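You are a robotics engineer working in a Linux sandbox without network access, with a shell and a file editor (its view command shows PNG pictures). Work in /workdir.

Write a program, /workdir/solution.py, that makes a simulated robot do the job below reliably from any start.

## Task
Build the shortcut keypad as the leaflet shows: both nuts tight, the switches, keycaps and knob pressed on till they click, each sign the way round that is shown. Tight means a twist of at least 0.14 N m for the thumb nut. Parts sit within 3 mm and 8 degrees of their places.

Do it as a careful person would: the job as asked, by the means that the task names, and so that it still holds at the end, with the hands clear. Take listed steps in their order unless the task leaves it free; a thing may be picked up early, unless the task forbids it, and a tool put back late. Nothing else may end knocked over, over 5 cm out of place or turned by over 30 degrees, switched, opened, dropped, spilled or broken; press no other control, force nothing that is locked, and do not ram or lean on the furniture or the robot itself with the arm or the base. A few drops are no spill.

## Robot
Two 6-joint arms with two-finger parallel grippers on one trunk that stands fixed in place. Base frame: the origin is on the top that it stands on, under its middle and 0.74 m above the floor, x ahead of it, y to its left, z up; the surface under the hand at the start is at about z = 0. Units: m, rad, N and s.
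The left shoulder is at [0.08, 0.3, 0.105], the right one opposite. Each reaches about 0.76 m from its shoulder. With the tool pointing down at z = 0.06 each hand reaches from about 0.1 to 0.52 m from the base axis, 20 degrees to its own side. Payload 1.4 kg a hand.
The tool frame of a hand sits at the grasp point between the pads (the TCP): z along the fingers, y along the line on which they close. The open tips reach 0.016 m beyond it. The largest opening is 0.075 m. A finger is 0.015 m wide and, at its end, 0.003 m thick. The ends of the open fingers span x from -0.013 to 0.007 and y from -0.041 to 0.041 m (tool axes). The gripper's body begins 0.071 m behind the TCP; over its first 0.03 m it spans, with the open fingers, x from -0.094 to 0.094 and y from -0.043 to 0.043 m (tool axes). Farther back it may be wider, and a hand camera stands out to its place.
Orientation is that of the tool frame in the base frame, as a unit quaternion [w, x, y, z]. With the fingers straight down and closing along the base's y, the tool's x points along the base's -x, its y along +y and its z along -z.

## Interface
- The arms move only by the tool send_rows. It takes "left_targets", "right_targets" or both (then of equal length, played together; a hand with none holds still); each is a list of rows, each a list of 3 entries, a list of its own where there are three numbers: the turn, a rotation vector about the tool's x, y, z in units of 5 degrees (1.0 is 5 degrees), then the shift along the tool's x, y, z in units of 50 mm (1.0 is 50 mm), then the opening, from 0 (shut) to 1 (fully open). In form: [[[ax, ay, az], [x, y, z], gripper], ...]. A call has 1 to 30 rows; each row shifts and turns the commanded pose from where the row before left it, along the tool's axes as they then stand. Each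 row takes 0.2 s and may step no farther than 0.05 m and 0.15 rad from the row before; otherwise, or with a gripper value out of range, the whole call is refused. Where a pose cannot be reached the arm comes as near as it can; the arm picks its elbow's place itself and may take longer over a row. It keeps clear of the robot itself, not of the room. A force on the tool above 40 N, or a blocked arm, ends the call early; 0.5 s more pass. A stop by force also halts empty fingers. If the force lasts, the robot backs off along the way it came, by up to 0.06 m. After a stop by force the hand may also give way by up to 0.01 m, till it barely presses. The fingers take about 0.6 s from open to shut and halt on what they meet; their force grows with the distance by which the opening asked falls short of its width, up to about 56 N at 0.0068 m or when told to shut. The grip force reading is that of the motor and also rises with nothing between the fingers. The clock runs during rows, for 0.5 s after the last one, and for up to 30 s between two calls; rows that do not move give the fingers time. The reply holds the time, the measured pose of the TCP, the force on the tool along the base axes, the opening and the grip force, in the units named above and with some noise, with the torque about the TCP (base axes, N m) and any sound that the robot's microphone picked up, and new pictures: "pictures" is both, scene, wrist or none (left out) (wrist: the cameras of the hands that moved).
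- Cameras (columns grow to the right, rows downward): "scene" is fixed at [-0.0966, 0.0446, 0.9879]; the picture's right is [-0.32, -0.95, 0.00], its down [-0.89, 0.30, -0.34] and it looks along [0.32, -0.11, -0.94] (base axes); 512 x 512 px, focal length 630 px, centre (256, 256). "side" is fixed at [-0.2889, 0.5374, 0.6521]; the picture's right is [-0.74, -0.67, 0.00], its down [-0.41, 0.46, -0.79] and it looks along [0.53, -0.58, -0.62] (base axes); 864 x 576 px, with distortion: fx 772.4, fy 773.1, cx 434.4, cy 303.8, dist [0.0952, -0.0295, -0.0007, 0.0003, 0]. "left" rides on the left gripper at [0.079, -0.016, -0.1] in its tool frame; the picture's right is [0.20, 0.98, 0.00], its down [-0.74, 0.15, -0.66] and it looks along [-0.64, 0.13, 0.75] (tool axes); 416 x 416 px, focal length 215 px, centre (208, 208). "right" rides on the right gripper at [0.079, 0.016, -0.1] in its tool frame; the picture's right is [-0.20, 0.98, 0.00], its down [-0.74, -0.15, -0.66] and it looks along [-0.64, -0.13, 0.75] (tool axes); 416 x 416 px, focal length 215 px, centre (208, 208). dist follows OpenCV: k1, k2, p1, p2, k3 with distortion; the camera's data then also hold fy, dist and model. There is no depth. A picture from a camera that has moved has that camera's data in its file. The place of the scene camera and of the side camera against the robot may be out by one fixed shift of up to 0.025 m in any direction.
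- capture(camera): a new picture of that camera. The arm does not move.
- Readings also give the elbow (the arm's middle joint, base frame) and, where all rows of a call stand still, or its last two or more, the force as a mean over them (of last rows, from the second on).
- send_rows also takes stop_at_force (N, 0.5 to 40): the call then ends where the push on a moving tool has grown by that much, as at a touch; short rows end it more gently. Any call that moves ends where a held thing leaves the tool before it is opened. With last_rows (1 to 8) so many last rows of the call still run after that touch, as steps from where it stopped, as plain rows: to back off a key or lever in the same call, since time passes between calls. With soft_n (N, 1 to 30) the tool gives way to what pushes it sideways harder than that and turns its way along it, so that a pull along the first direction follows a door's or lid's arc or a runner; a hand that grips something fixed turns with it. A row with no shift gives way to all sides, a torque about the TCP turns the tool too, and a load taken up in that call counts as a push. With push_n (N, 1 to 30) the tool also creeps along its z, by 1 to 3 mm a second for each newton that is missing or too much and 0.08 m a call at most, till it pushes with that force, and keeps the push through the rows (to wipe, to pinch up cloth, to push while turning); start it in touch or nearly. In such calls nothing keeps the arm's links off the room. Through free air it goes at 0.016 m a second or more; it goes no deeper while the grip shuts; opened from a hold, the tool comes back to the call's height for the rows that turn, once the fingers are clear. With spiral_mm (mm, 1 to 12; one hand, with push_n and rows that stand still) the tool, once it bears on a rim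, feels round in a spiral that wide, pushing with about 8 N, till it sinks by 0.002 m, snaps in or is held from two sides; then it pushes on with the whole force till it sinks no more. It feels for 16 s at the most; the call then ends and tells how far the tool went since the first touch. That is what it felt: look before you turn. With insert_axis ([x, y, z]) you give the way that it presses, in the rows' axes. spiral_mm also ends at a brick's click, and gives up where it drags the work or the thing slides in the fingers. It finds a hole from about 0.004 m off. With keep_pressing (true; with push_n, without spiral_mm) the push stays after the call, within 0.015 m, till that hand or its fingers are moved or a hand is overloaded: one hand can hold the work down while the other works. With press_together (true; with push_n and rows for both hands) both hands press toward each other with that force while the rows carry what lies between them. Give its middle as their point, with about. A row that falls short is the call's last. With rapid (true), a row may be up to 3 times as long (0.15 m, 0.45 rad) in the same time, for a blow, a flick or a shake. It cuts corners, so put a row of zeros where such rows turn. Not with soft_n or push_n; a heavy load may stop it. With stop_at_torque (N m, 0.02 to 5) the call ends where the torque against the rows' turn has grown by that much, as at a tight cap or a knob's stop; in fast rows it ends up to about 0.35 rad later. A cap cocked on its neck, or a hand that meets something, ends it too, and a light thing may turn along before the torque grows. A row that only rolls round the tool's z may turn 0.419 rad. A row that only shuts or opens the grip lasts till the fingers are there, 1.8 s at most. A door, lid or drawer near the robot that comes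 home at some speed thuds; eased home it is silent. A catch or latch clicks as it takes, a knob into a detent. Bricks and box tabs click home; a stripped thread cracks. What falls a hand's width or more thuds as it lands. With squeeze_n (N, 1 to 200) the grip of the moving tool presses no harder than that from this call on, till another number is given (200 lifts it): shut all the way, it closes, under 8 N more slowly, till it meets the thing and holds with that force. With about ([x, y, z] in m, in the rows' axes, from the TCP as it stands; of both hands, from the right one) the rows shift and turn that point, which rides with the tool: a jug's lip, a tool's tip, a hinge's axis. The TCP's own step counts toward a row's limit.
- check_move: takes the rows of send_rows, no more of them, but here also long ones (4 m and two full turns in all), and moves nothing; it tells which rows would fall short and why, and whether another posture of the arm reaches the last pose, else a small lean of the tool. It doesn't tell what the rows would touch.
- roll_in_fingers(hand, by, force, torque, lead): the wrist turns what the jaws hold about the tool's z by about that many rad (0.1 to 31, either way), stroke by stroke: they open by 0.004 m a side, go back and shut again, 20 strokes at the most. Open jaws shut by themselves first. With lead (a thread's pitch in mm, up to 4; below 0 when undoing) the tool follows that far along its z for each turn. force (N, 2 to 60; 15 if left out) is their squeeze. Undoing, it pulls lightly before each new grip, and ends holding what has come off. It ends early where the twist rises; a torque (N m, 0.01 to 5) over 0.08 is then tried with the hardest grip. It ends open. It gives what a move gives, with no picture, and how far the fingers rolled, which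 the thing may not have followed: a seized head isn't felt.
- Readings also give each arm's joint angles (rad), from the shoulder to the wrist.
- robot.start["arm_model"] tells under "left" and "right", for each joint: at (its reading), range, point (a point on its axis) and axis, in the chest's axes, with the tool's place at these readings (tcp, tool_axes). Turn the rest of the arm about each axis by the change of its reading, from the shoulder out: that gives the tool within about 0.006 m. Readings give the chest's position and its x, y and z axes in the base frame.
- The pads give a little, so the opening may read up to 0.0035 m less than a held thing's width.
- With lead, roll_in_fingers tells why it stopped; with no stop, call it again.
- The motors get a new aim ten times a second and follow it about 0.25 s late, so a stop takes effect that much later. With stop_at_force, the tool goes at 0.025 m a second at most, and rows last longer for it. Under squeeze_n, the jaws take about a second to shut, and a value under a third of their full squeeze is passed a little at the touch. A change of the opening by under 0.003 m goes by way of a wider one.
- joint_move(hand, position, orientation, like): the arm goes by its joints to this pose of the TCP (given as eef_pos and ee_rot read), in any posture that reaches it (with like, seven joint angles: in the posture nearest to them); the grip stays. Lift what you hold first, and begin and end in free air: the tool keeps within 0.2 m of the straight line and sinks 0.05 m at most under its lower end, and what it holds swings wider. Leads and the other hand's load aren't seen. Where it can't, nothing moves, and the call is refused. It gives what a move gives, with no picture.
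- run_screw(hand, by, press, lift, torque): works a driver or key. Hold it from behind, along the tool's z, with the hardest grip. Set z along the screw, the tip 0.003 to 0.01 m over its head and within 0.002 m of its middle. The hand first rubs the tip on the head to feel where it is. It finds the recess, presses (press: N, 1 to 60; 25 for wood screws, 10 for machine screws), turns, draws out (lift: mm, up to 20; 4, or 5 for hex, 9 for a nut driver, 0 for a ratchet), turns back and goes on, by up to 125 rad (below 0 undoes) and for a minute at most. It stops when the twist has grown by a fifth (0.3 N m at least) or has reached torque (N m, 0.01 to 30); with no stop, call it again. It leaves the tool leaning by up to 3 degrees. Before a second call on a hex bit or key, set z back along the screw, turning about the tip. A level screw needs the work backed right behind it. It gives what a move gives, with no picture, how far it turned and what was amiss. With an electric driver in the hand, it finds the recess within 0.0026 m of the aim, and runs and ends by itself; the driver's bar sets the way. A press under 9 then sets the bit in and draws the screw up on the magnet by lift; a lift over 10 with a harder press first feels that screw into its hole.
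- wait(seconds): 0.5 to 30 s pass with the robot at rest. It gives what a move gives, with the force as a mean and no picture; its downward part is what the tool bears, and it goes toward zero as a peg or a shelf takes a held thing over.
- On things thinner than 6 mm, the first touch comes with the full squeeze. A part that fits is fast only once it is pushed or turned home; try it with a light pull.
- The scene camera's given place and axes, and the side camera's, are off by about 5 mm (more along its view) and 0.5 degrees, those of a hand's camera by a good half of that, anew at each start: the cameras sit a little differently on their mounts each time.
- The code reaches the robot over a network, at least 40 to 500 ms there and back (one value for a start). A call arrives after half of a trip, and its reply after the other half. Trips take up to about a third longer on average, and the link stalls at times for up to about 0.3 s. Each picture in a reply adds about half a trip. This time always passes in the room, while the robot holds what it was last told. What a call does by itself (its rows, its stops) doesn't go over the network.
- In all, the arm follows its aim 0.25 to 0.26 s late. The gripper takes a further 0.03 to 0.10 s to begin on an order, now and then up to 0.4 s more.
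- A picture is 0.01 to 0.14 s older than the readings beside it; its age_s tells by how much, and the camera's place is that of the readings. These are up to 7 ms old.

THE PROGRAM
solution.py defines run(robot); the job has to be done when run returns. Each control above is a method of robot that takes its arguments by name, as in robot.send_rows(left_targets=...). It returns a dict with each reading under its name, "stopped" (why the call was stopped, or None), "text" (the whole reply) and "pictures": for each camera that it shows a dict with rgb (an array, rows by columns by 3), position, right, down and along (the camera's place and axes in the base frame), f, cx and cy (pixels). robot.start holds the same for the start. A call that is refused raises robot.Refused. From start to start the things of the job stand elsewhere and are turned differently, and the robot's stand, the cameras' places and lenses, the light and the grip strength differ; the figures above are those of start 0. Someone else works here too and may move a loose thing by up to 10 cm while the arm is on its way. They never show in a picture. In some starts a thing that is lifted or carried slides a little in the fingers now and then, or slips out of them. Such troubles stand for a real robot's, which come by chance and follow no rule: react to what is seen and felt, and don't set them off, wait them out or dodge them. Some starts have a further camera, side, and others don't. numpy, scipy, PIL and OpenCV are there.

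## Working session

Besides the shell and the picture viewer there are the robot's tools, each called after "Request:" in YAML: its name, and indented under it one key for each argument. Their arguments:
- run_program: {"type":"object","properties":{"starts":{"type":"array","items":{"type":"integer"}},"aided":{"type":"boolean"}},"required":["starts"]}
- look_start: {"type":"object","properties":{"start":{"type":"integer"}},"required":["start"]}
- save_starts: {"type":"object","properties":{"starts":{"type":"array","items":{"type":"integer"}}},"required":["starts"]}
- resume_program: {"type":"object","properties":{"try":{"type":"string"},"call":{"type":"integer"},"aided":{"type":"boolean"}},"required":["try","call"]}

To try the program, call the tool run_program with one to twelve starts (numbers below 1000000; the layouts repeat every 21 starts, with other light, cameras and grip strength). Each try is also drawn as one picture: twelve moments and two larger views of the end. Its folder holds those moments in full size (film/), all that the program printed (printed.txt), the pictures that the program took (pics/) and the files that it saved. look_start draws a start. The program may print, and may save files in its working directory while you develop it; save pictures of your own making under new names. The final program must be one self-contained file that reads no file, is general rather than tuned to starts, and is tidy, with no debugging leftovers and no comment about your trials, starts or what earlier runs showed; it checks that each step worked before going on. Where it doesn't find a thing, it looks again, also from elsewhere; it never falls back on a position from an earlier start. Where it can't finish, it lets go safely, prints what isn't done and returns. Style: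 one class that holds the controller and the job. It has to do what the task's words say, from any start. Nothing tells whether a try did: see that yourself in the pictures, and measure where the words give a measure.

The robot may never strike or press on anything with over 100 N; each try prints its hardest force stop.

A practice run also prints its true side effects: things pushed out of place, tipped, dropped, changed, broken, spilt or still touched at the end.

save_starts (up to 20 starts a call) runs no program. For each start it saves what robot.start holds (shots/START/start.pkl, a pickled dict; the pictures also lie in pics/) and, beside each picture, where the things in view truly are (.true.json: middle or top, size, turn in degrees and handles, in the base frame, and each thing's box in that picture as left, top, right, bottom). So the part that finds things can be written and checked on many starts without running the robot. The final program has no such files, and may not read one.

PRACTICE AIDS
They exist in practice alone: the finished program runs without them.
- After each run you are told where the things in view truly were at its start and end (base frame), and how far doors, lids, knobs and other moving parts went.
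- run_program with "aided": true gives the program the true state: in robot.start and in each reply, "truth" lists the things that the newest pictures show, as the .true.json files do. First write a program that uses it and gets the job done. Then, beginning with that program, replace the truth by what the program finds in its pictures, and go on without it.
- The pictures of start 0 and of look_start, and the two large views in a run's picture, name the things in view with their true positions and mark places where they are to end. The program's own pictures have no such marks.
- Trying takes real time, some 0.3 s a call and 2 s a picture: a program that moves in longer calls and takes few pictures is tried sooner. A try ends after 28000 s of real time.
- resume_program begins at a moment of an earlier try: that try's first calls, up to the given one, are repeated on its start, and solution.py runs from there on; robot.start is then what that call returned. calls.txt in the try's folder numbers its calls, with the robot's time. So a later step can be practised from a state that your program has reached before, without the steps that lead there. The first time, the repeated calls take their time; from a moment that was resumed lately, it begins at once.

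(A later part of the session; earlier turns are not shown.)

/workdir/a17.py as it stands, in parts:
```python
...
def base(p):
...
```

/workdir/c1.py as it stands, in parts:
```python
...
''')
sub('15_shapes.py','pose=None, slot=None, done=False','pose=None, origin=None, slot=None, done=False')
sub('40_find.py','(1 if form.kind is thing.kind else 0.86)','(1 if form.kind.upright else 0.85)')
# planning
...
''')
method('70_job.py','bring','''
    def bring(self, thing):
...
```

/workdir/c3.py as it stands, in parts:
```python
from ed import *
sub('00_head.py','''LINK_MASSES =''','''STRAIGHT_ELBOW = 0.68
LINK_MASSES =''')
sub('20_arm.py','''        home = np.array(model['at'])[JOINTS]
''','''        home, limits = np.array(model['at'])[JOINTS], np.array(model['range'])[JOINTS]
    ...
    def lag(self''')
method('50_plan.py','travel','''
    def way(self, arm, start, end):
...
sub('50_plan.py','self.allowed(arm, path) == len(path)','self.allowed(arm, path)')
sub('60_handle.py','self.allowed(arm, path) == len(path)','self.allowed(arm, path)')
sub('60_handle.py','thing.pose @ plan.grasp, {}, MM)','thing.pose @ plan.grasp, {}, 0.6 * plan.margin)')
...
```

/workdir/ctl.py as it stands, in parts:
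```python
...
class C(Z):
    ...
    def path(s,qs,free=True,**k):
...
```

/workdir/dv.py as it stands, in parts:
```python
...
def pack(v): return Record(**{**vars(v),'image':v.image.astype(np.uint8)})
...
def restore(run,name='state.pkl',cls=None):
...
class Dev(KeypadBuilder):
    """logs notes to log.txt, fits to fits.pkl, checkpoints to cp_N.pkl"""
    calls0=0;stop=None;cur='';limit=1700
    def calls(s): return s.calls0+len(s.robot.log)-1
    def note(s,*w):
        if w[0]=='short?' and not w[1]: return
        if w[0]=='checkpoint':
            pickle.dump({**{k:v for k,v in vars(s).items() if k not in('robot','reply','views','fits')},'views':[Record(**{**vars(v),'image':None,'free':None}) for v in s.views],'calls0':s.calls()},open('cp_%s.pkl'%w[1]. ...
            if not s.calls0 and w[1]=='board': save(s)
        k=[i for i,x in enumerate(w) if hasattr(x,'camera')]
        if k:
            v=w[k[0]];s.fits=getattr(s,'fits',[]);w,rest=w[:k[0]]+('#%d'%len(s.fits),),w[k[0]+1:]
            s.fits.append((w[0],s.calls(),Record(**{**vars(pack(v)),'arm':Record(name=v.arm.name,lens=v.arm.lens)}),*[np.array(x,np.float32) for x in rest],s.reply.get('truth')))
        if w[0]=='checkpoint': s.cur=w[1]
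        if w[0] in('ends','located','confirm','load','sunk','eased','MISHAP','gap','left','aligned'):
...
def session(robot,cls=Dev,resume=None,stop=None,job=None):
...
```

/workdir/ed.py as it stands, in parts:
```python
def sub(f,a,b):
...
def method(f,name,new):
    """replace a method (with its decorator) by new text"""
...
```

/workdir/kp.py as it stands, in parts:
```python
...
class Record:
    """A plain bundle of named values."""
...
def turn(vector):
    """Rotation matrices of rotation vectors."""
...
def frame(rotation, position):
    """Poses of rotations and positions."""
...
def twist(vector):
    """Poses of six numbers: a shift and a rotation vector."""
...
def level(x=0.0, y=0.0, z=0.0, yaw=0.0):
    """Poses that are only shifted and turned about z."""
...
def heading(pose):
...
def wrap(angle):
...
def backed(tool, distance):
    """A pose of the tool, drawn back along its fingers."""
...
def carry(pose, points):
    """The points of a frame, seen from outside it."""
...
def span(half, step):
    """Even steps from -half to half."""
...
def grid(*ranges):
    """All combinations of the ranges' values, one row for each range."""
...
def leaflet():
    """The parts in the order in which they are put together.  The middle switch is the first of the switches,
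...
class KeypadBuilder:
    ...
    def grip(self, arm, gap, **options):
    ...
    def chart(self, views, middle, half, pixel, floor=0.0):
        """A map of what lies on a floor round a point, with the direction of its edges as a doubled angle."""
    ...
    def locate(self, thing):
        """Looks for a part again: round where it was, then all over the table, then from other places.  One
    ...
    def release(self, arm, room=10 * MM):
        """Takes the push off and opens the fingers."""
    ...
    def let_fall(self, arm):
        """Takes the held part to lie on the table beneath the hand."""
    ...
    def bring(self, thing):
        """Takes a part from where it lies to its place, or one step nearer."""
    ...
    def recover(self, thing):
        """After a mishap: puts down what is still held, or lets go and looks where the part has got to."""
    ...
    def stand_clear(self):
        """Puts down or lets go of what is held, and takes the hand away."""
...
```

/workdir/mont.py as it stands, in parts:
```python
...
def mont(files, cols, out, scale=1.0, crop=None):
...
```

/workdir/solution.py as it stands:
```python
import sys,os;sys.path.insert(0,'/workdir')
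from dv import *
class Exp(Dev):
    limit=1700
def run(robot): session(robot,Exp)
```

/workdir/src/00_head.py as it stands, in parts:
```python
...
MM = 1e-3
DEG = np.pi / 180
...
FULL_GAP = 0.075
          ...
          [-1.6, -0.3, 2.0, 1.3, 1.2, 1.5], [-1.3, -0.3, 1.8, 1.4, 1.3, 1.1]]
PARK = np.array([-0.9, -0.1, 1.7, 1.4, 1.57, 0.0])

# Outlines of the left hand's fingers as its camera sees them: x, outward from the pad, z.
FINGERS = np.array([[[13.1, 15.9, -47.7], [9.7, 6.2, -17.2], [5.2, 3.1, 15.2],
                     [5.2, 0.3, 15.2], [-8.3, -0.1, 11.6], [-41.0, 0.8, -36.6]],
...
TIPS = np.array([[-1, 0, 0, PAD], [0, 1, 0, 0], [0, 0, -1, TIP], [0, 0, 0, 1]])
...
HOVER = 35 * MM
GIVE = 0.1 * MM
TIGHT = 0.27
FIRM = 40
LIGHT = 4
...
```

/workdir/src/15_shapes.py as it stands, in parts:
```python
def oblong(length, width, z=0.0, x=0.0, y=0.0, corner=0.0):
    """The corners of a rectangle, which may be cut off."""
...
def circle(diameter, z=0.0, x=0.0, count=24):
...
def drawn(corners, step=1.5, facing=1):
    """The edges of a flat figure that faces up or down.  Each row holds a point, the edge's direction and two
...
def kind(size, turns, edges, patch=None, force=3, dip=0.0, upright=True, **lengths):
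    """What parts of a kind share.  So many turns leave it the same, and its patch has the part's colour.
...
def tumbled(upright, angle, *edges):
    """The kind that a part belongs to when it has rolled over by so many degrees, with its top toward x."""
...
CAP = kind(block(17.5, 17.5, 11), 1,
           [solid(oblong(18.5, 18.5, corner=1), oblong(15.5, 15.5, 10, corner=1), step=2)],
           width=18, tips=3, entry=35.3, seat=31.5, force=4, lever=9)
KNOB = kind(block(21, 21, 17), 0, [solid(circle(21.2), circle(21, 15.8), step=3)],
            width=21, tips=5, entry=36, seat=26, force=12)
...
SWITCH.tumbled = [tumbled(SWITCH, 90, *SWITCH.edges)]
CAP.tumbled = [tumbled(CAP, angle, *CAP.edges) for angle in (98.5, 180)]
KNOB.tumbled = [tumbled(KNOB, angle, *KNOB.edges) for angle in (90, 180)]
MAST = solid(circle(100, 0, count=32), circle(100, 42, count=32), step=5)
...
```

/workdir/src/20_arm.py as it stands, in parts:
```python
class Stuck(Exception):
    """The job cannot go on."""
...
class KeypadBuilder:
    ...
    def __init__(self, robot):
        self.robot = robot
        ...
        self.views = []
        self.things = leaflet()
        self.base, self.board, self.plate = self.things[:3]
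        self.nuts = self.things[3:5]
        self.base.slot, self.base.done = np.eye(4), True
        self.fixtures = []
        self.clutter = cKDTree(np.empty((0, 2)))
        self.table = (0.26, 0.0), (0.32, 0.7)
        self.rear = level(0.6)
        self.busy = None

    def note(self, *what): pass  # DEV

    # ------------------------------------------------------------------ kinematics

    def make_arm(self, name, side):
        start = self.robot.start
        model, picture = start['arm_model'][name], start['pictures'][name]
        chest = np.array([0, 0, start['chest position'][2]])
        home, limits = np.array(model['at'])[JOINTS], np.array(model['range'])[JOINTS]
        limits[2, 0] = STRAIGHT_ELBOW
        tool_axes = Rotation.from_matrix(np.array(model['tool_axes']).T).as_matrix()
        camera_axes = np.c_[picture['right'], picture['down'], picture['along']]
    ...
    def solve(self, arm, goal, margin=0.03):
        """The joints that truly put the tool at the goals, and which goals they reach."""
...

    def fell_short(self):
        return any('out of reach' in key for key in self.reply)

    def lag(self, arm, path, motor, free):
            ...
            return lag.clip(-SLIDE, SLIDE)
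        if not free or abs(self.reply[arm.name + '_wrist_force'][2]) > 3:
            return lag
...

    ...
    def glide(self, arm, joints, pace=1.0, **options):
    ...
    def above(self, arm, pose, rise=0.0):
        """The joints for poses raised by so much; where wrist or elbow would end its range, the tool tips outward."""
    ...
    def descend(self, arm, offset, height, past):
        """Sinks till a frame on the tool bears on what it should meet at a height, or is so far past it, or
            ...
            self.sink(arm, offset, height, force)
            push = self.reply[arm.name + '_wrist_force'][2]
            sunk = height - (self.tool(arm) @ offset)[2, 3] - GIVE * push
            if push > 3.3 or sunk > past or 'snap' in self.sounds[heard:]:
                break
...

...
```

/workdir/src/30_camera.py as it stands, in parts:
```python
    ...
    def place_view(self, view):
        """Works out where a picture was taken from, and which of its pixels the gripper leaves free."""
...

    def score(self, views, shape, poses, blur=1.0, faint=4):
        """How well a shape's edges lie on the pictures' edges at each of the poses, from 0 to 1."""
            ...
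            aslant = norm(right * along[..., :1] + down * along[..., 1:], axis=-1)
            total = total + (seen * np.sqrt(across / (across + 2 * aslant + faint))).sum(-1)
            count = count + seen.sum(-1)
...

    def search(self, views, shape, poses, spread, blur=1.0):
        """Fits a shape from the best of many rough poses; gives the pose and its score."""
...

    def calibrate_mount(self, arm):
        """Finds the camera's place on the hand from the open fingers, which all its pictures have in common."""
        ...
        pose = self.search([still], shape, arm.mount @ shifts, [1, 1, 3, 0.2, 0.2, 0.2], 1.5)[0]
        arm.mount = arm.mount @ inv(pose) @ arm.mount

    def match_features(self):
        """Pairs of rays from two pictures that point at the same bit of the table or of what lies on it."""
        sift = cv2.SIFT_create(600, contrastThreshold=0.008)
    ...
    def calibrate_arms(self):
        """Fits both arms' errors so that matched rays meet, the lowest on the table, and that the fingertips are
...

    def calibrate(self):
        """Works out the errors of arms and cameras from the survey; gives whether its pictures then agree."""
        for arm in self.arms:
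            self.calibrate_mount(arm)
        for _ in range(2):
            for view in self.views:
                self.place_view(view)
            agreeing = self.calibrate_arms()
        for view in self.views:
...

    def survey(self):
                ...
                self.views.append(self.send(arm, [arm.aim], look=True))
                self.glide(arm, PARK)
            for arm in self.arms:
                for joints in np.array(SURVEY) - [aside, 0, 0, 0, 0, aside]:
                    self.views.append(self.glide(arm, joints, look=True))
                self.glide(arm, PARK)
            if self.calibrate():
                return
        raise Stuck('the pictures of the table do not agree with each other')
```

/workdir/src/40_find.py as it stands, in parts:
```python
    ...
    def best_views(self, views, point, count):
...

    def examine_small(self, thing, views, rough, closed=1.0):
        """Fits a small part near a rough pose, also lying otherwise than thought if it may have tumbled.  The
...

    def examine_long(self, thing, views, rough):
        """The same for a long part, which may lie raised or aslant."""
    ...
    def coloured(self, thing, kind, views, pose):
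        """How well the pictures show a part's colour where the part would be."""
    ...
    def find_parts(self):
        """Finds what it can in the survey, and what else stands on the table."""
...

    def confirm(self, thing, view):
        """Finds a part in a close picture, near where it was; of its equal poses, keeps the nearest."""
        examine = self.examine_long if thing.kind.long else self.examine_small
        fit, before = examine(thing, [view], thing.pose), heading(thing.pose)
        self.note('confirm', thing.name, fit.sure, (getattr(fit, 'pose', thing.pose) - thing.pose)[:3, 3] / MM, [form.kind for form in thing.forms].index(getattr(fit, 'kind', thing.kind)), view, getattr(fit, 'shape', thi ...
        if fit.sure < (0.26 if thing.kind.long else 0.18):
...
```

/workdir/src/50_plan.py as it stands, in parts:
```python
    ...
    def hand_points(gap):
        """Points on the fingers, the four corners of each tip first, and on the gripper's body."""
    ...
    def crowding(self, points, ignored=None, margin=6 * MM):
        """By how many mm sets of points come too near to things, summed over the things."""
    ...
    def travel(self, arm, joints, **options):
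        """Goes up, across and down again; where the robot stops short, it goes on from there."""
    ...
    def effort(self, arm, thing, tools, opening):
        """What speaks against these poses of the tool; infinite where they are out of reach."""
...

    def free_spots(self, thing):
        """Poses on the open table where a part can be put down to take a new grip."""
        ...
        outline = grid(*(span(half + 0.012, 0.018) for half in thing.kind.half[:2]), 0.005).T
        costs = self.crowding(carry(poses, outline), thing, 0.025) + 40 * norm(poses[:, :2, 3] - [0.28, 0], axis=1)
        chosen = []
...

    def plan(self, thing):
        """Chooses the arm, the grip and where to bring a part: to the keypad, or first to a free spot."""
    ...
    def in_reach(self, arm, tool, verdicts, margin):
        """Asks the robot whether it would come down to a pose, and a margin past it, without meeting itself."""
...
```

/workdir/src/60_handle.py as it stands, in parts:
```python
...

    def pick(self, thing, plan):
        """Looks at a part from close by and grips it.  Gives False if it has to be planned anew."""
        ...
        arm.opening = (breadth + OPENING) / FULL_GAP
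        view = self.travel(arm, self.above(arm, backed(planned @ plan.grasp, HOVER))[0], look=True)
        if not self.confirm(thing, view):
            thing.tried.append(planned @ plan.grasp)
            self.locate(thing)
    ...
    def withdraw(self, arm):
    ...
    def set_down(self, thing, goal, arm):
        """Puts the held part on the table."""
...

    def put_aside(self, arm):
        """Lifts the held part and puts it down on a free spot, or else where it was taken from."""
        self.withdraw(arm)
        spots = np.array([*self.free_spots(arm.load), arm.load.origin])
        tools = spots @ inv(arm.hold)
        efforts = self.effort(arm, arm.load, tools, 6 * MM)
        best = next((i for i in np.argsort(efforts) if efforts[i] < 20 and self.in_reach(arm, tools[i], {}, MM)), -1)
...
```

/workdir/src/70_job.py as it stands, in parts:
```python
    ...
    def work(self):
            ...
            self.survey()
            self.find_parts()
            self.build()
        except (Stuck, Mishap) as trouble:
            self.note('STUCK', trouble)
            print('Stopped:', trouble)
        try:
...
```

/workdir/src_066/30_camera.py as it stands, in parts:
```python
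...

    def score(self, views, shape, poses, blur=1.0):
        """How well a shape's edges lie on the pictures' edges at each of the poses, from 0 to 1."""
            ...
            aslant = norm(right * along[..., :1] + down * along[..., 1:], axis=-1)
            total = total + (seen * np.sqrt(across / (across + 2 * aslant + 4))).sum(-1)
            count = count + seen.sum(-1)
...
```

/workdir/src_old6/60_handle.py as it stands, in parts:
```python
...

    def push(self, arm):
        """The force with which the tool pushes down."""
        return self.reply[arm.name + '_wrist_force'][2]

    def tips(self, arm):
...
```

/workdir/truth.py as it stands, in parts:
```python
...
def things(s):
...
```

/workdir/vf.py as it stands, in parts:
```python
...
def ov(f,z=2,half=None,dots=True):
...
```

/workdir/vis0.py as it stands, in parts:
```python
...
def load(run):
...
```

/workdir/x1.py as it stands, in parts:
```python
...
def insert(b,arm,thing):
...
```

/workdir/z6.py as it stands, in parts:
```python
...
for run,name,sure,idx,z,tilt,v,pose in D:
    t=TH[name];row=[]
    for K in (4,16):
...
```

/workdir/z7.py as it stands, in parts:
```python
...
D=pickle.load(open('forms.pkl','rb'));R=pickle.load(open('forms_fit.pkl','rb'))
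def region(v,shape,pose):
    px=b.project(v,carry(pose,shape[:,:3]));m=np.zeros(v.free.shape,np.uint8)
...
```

```bash
cd /workdir && sed -i "s/^    t=TH\[name\];row=\[\]/    t=TH[name];row=[];v.image=np.float32(v.image)/" z6.py && sed -i "s/^def region/for d in D: d[6].image=np.float32(d[6].image)\ndef region/" z7.py && python z6.py && python z7.py
```

```text
K0 nut [0.8, 0.94, 0.97, 1.29] switch [0.95, 1.06, 1.06, 1.06] keycap [0.9, 0.99, 1.0, 1.03] knob [1.0, 0.95, 1.0, 1.02]
    tumbled [0.78, 0.86, 0.84, 0.62, 0.85, 0.77, 0.95, 1.23, 0.86, 1.0, 0.86, 1.0, 0.85, 1.01, 0.93, 0.83]
K0 nocolour nut [0.82, 0.97, 0.98, 1.34] switch [0.95, 1.06, 1.06, 1.06] keycap [0.91, 0.99, 1.0, 1.03] knob [1.0, 0.95, 1.0, 1.02]
    tumbled [0.78, 0.89, 0.89, 0.63, 0.85, 0.77, 0.95, 1.23, 0.87, 0.96, 0.87, 1.0, 0.85, 0.97, 0.79, 0.82]
K0 K40 nut [0.8, 1.01, 1.07, 1.93] switch [0.95, 1.09, 1.11, 1.11] keycap [0.76, 0.93, 0.94, 0.97] knob [1.0, 0.99, 1.0, 1.03]
    tumbled [0.81, 0.89, 0.86, 0.52, 0.86, 0.61, 0.87, 1.17, 0.91, 1.27, 0.87, 1.1, 0.8, 1.01, 0.87, 0.75]
K0 region nut [1.0, 1.02, 1.02, 1.07] switch [0.97, 1.0, 1.0, 1.02] keycap [0.99, 1.0, 1.0, 1.01] knob [1.0, 0.99, 1.0, 1.01]
    tumbled [0.95, 1.0, 0.97, 0.81, 0.96, 0.7, 0.76, 0.69, 1.0, 1.02, 0.93, 0.84, 1.58, 0.82, 0.9, 0.79]
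K0 region*s nut [0.74, 0.86, 0.9, 1.17] switch [0.91, 1.03, 1.04, 1.05] keycap [0.88, 0.97, 0.98, 1.03] knob [1.01, 0.95, 1.01, 1.01]
    tumbled [0.74, 0.89, 0.86, 0.48, 0.82, 0.54, 0.73, 0.85, 0.86, 0.99, 0.8, 0.83, 1.3, 0.75, 0.71, 0.65]
K1 nut [0.79, 0.92, 0.96, 1.56] switch [0.95, 1.08, 1.08, 1.1] keycap [0.84, 0.96, 0.96, 1.0] knob [1.0, 0.97, 1.0, 1.03]
    tumbled [0.79, 0.87, 0.83, 0.55, 0.87, 0.66, 0.81, 1.21, 0.88, 1.05, 0.86, 1.04, 0.82, 1.04, 0.94, 0.77]
K1 nocolour nut [0.8, 1.01, 1.02, 1.62] switch [0.95, 1.08, 1.08, 1.1] keycap [0.84, 0.96, 0.96, 1.0] knob [1.0, 0.97, 1.0, 1.03]
    tumbled [0.79, 0.9, 0.88, 0.55, 0.86, 0.66, 0.82, 1.21, 0.88, 1.05, 0.85, 1.04, 0.82, 1.0, 0.82, 0.77]
K1 K40 nut [0.82, 1.05, 1.07, 1.85] switch [0.95, 1.09, 1.11, 1.12] keycap [0.77, 0.94, 0.97, 0.99] knob [1.0, 0.99, 1.0, 1.03]
    tumbled [0.81, 0.89, 0.86, 0.52, 0.86, 0.61, 0.75, 1.23, 0.91, 1.08, 0.87, 1.1, 0.81, 1.04, 0.85, 0.75]
K1 region nut [1.0, 1.01, 1.02, 1.02] switch [0.97, 1.0, 1.0, 1.02] keycap [0.99, 1.0, 1.0, 1.01] knob [1.0, 0.99, 1.0, 1.01]
    tumbled [0.95, 1.0, 0.97, 0.81, 0.97, 0.7, 0.72, 0.79, 1.0, 0.71, 0.93, 0.84, 1.53, 0.9, 0.92, 0.79]
K1 region*s nut [0.69, 0.86, 0.86, 1.33] switch [0.91, 1.06, 1.07, 1.08] keycap [0.81, 0.92, 0.93, 0.94] knob [1.01, 0.97, 1.01, 1.02]
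    tumbled [0.75, 0.9, 0.85, 0.4, 0.83, 0.46, 0.57, 0.82, 0.88, 0.69, 0.78, 0.87, 1.26, 0.8, 0.75, 0.61]
```

```bash
cd /workdir && python - <<'E'
from dv import *
from vf import ov
from mont import mont
L=pickle.load(open('runs/067_start223/log.pkl','rb'))
print([t for t in L[262][2]['truth'] if 'nut' in t['name']])
D=pickle.load(open('forms.pkl','rb'));TH={t.name:t for t in leaflet()}
S=[d for d in D if 'switch' in d[1]][::5][:10]+[d for d in D if 'knob' in d[1]][:3]+[d for d in D if 'keycap' in d[1] and d[5]>70][:5]
mont([ov((d[1],d[5],d[6],TH[d[1]].shape,d[7]),4,30,False) for d in S],6,'view/a.png')
E
```

```text
[{'name': 'thumb nut', 'centre': [0.148, -0.074, 0.032], 'size': [0.02, 0.02, 0.013], 'yaw': -29.0, 'tilt': 0, 'foot_top_z': [0.025, 0.038]}, {'name': 'thumb nut', 'centre': [0.052, 0.119, 0.01], 'size': [0.02, 0.02, 0.013], 'yaw': 165.0, 'tilt': 90, 'foot_top_z': [0.0, 0.02]}]
```

View /workdir/view/a.png

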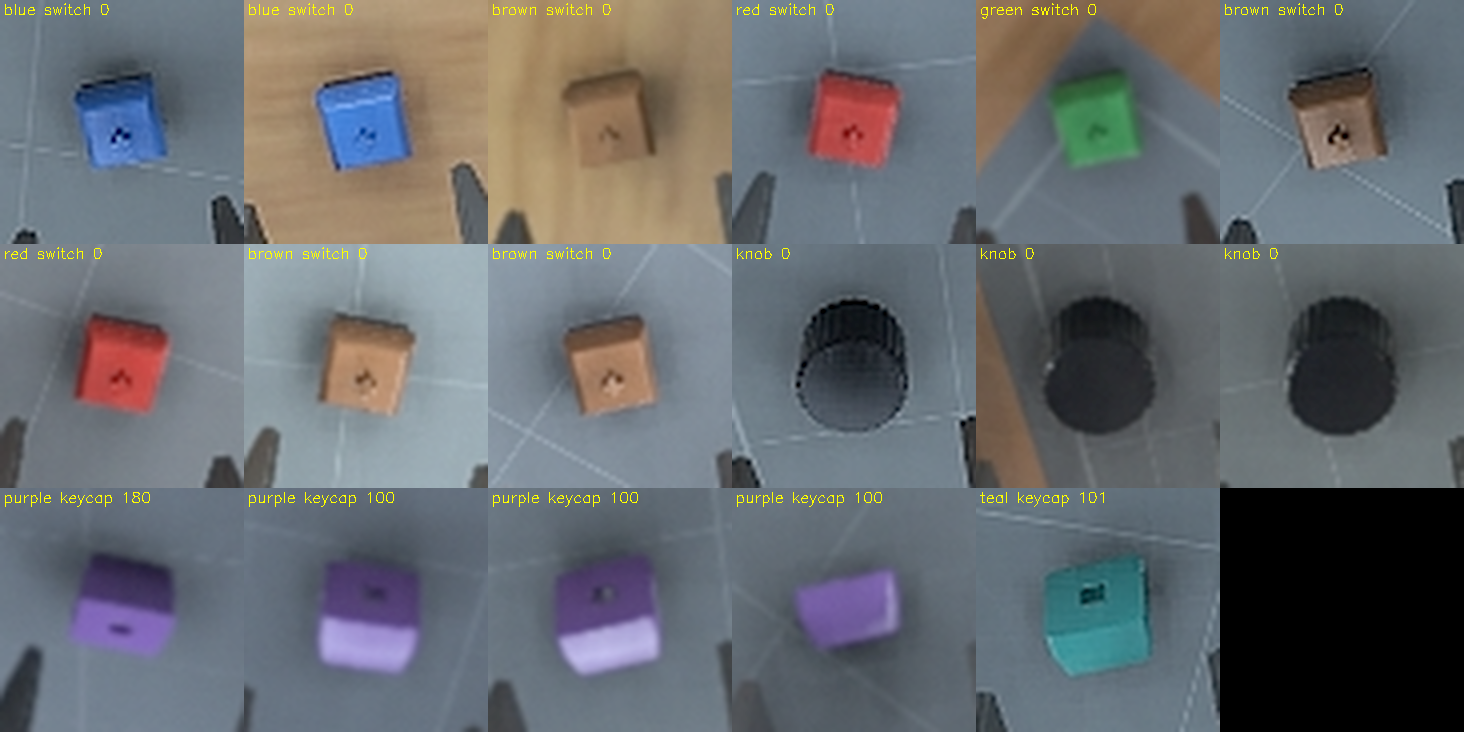

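```bash
cd /workdir && python - <<'E'
from ed import *
sub('30_camera.py',"def score(self, views, shape, poses, blur=1.0, faint=4):","def score(self, views, shape, poses, blur=1.0):")
sub('30_camera.py',"2 * aslant + faint)","2 * aslant + 4)")
sub('15_shapes.py',"CAP.tumbled = [tumbled(CAP, angle, *CAP.edges) for","CAP.tumbled = [tumbled(CAP, angle, *CAP.edges, drawn(oblong(4.6, 4.6), facing=-1)) for")
sub('15_shapes.py',"KNOB.tumbled = [tumbled(KNOB, angle, *KNOB.edges) for","KNOB.tumbled = [tumbled(KNOB, angle, *KNOB.edges, drawn(circle(6.4, count=12), 3, -1)) for")
sub('00_head.py',"PARK = np.array([-0.9, -0.1, 1.7, 1.4, 1.57, 0.0])\n","PARK = np.array([-0.9, -0.1, 1.7, 1.4, 1.57, 0.0])\n# About where the left hand feels for the table.\nSOUNDINGS = [(0.2, 0.14), (0.38, 0.12), (0.18, -0.1)]\n")
sub('50_plan.py',"def free_spots(self, thing):","def free_spots(self, thing, near=(0.28, 0)):")
sub('50_plan.py',"norm(poses[:, :2, 3] - [0.28, 0], axis=1)","norm(poses[:, :2, 3] - near, axis=1)")
sub('50_plan.py',"    def plan(self, thing):",'''    def easiest(self, arm, thing, spots, hold):
        """The spot to which an arm can best bring a frame on its tool, or None."""
        tools = spots @ inv(hold)
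        efforts = self.effort(arm, thing, tools, 6 * MM)
        usable = (i for i in np.argsort(efforts) if efforts[i] < 20 and self.in_reach(arm, tools[i], {}, 3 * MM))
        return next((spots[i] for i in usable), None)

    def plan(self, thing):''')
method('60_handle.py','put_aside','''    def put_aside(self, arm):
        """Lifts the held part and puts it down on a free spot, or else where it was taken from."""
        self.withdraw(arm)
        spot = self.easiest(arm, arm.load, self.free_spots(arm.load), arm.hold)
        self.set_down(arm.load, arm.load.origin if spot is None else spot, arm)
''')
method('30_camera.py','calibrate','''    def calibrate(self):
        """Works out the arms' errors from the survey; gives whether its pictures then agree."""
        agreeing = self.calibrate_arms()
        for view in self.views:
            self.place_view(view)
        self.note('agreeing', agreeing)
        return agreeing > 0.25
''')
sub('30_camera.py',"        arm.mount = arm.mount @ inv(pose) @ arm.mount\n","        arm.mount = arm.mount @ inv(pose) @ arm.mount\n        for view in views:\n            self.place_view(view)\n")
sub('30_camera.py','''                self.glide(arm, PARK)
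            if self.calibrate():
                return
        raise Stuck('the pictures of the table do not agree with each other')
''','''                self.glide(arm, PARK)
                self.calibrate_mount(arm)
            self.calibrate()
            if self.calibrate():
                return
        raise Stuck('the pictures of the table do not agree with each other')

    def feel_table(self):
        """Touches the open table near each arm and far from it, as the pictures show little of its height."""
        probe = Record(kind=KNOB)
        for arm, (x, y) in itertools.product(self.arms, SOUNDINGS):
            spot = self.easiest(arm, probe, self.free_spots(probe, (x, y * arm.side))[:12], TIPS)
            if spot is not None:
                arm.opening = 0.0
                self.travel(arm, self.above(arm, spot @ inv(TIPS), 16 * MM)[0])
                if -7 * MM < self.descend(arm, TIPS, 0, 15 * MM) < 15 * MM and self.push(arm) > TOUCH:
                    arm.touches = np.vstack([arm.touches, arm.link])
                self.withdraw(arm)
        self.calibrate()
''')
sub('00_head.py',"TIGHT = 0.27\n","TOUCH = 3.3\nTIGHT = 0.27\n")
sub('20_arm.py',"    def fell_short(self):","    def push(self, arm):\n        return self.reply[arm.name + '_wrist_force'][2]\n\n    def fell_short(self):")
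sub('20_arm.py',"abs(self.reply[arm.name + '_wrist_force'][2]) > 3","abs(self.push(arm)) > 3")
sub('20_arm.py',"            push = self.reply[arm.name + '_wrist_force'][2]\n","            push = self.push(arm)\n")
sub('20_arm.py',"push > 3.3","push > TOUCH")
sub('60_handle.py',"                push = self.reply[arm.name + '_wrist_force'][2]\n                if push > 3.3","                push = self.push(arm)\n                if push > TOUCH")
sub('20_arm.py','''        self.things = leaflet()
        self.base, self.board, self.plate = self.things[:3]
        self.nuts = self.things[3:5]
        self.base.slot, self.base.done = np.eye(4), True
        self.fixtures = []
        self.clutter = cKDTree(np.empty((0, 2)))
        self.table = (0.26, 0.0), (0.32, 0.7)
        self.rear = level(0.6)
        self.busy = None
''','''        self.busy = None
        self.forget_parts()

    def forget_parts(self):
        self.things = leaflet()
        self.base, self.board, self.plate = self.things[:3]
        self.nuts = self.things[3:5]
        self.base.slot, self.base.done = np.eye(4), True
        self.fixtures = []
        self.clutter = cKDTree(np.empty((0, 2)))
        self.table = (0.26, 0.0), (0.32, 0.7)
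        self.rear = level(0.6)
''')
sub('70_job.py',"            self.find_parts()\n","            self.find_parts()\n            self.feel_table()\n            self.forget_parts()\n            self.find_parts()\n")
method('40_find.py','examine_small','''    def examine_small(self, thing, views, rough, closed=1.0, jointly=False):
        """Fits a small part near a rough pose, also lying otherwise than thought if it may have tumbled.  The
        fit tells how sure it is, from 0 to 1."""
        groups = [views] if jointly else [[view] for view in self.best_views(views, rough[:3, 3], 3)]
        fits = [Record(sure=0.0)]
        for form in thing.forms[:None if thing.upset else 1] if groups else []:
            x, y, yaw = grid(span(6, 1.5), span(6, 1.5), np.arange(0, 360 / (form.kind.turns or 360), 15))
            poses = level(rough[0, 3] + x * MM, rough[1, 3] + y * MM, rough[2, 3], yaw * DEG)
            found = [self.search(group, form.shape, poses, [2, 2, 0.5, 0.1, 0.1, 8]) for group in groups]
            prior = closed * (1 if form.kind.upright else 0.95 if jointly else 0.85)
            sures = [prior * score * self.coloured(thing, form.kind, group, pose)
                     for group, (pose, score) in zip(groups, found)]
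            fits.append(Record(**vars(form), sure=np.mean(sorted(sures)[-2:]), pose=found[np.argmax(sures)][0]))
        return max(fits, key=lambda fit: fit.sure)
''')
sub('40_find.py','''        """Finds a part in a close picture, near where it was; of its equal poses, keeps the nearest."""
        examine = self.examine_long if thing.kind.long else self.examine_small
        fit, before = examine(thing, [view], thing.pose), heading(thing.pose)
''','''        """Finds a part in close pictures, near where it was; of its equal poses, keeps the nearest."""
        before = heading(thing.pose)
        if thing.kind.long:
            fit = self.examine_long(thing, views, thing.pose)
        else:
            fit = self.examine_small(thing, views, thing.pose, jointly=True)
''')
sub('40_find.py',"def confirm(self, thing, view):","def confirm(self, thing, views):")
sub('40_find.py',"thing.kind)), view, getattr","thing.kind)), views[-1], getattr")
sub('60_handle.py','''        view = self.travel(arm, self.above(arm, backed(planned @ plan.grasp, HOVER))[0], look=True)
        if not self.confirm(thing, view):
''','''        hover = self.above(arm, backed(planned @ plan.grasp, HOVER))[0]
        sides = self.look_round(arm, hover) if thing.upset and not kind.long else []
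        view = self.travel(arm, hover, look=True)
        if not self.confirm(thing, [*sides, view]):
''')
sub('60_handle.py','''    def pick(self, thing, plan):''','''    def look_round(self, arm, joints):
        """Pictures with the wrist turned to two other sides, as far as there is room."""
        tool, views = backed(self.tool(arm, joints), 10 * MM), []
        for roll in wrap(joints[5] + np.array([-2.1, 2.1])).clip(*0.95 * arm.limits[5]):
            turned = tool @ level(yaw=(joints[5] - roll) * arm.side)
            if (self.crowding(carry(turned, self.hand_points(FULL_GAP))) == 0
                    and self.in_reach(arm, turned, {}, MM)):
                views.append(self.travel(arm, self.above(arm, turned)[0], look=True))
        return views

    def pick(self, thing, plan):''')
E
./mk.sh; python - <<'E'
from dv import *
b=restore('067_start223')
for a in b.arms:
    q=np.array([.5,.3,1.8,1.1,1.57,.5]);t=b.tool(a,q);print(a.limits.T,b.solve(a,t@level(yaw=(.5-1.5)*a.side)))
for v in b.views: v.arm=b.arms[v.arm.name=='right']
t=time.time();b.forget_parts();b.find_parts();print(time.time()-t)
t=time.time();print(b.free_spots(Record(kind=KNOB),(.38,.12))[:12,:2,3].T*100,time.time()-t)
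E
```

```text
[[-2.6 -1.5  0.7 -1.5  0.  -2.1]
 [ 3.   2.1  3.1  1.5  3.1  2.1]] (array([0.4, 0.2, 1.9, 1.1, 1.6, 1.4]), np.True_)
[[-2.6 -1.5  0.7 -1.5  0.  -2.1]
 [ 3.   2.1  3.1  1.5  3.1  2.1]] (array([0.4, 0.2, 2. , 1.1, 1.6, 1.4]), np.True_)
18.833399057388306
[[34. 34. 34. 34. 38. 38. 38. 38. 38. 38. 38. 38.]
 [20. 20. 20. 20. 22. 22. 22. 22. 26. 26. 26. 26.]] 0.05320906639099121
```

```bash
cd /workdir && cat > exp068.py <<'E'
import sys,os;sys.path.insert(0,'/workdir')
from dv import *
START=int(os.getcwd().split('start')[-1]) if 'start' in os.getcwd() else 0
class Got(Exception): pass
class Exp(Dev):
    limit=900;data=[]
    def feel_keypad(s,*a): pass
    def true(s,thing):
        key=thing.name.replace('first ','').replace('second ','').split()[0]
        T=[t for t in s.seen if key in t['name']]
        return min(T,key=lambda t:norm(np.array(t['centre'])-thing.pose[:3,3])) if T and thing.pose is not None else None
    def make_view(s,arm):
        s.seen=s.reply.get('truth') or [];v=super().make_view(arm);v.truth=s.seen;return v
    def keep(s,what,thing,views):
        s.data.append((what,s.calls(),thing.name,thing.pose,[Record(**{**vars(pack(v)),'arm':Record(name=v.arm.name,lens=v.arm.lens)}) for v in views]));pickle.dump(s.data,open('data.pkl','wb'))
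    def confirm(s,thing,views):
        if thing.upset: s.keep('confirm',thing,views)
        return super().confirm(thing,views)
    def find(s,thing,views,chart):
        if thing.upset and not chart.floor and len(views)<9: s.keep('find',thing,views)
        if thing.upset and len(views)>9: raise Stuck('not found near')
        return super().find(thing,views,chart)
    def mount(s,thing,slot,arm):
        t=s.true(thing);s.note('GOT',thing.name,t and t['tilt'],t and round(wrap(heading(thing.pose)-t['yaw']*DEG)/DEG));s.put_aside(arm);raise Got
    def attempt(s,thing,until):
        upset=False
        for _ in range(9):
            try:
                s.recover(thing) if upset else s.bring(thing);upset=False
                if until(): return
            except Mishap as m: s.note('MISHAP',str(m)[:100]);upset=True
        raise Stuck('too many')
    def build(s):
        s.note('checkpoint','board');rng=np.random.default_rng(START)
        for n,i in enumerate([5+START%5,3+START%2,15,10+START%5,5+(START+2)%5,4-START%2]):
            thing=s.things[i];s.note('checkpoint',thing.name)
            try:
                if thing.pose is None: s.locate(thing)
                if n<4:
                    old=thing.forms;k=tumbled(thing.kind,0,*thing.kind.edges);k.turns=thing.kind.turns;thing.forms=[Record(kind=k,shape=thing.shape)];thing.kind=k
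                    if not k.turns: thing.pose=level(*thing.pose[:3,3])
                    s.rolled=False
                    try: s.attempt(thing,lambda:s.rolled)
                    finally: thing.forms=old;vars(thing).update(vars(old[0]))
                else:
                    for _ in range(4):
                        plan=s.plan(thing)
                        if s.pick(thing,plan): break
                    else: raise Stuck('no pick')
                    arm=plan.arm;spot=s.easiest(arm,thing,s.free_spots(thing),arm.hold)
                    s.travel(arm,s.above(arm,spot@inv(arm.hold)@twist([0,0,0,0,.4,0]),.05)[0]);s.let_fall(arm);s.release(arm)
                s.note('TIPPED',thing.name);thing.upset=True;thing.tried=[];s.locate(thing)
                s.attempt(thing,lambda:False)
            except Got: pass
            except (Stuck,Mishap) as e:
                s.note('LOST',thing.name,e)
                try: s.stand_clear()
                except (Stuck,Mishap): pass
    def set_down(s,thing,goal,arm):
        super().set_down(thing,goal,arm);s.rolled=True
class Reach(Dev):
    def work(s):
        for a in s.arms: s.glide(a,PARK);s.grip(a,.033)
        out=[]
        for p in (.058,-.214),(.1,-.225),(.02,-.22),(.13,-.25):
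            d,t,y=grid(np.arange(0,360,30),[15,30,45,60],np.arange(0,360,30))*DEG
            R=turn(np.c_[-np.sin(d)*t,np.cos(d)*t,0*t]);tools=frame(R,[*p,.003])@level(yaw=y)@inv(TIPS)
            for a in s.arms:
                a.limits[2,0]=.4
                ok=s.solve(a,tools,.02)[1]
                for i in np.flatnonzero(ok):
                    n=s.calls();r=s.in_reach(a,tools[i],{},2*MM);out.append((p,a.name,d[i]/DEG,t[i]/DEG,y[i]/DEG,r,s.robot.log[-1][2]['text'][:200] if s.calls()>n else ''))
            pickle.dump(out,open('reach.pkl','wb'))
def run(robot): session(robot,Reach if START==230 else Exp)
E
cp exp068.py solution.py; python -c "import exp068"
```

```text
(no output)
```

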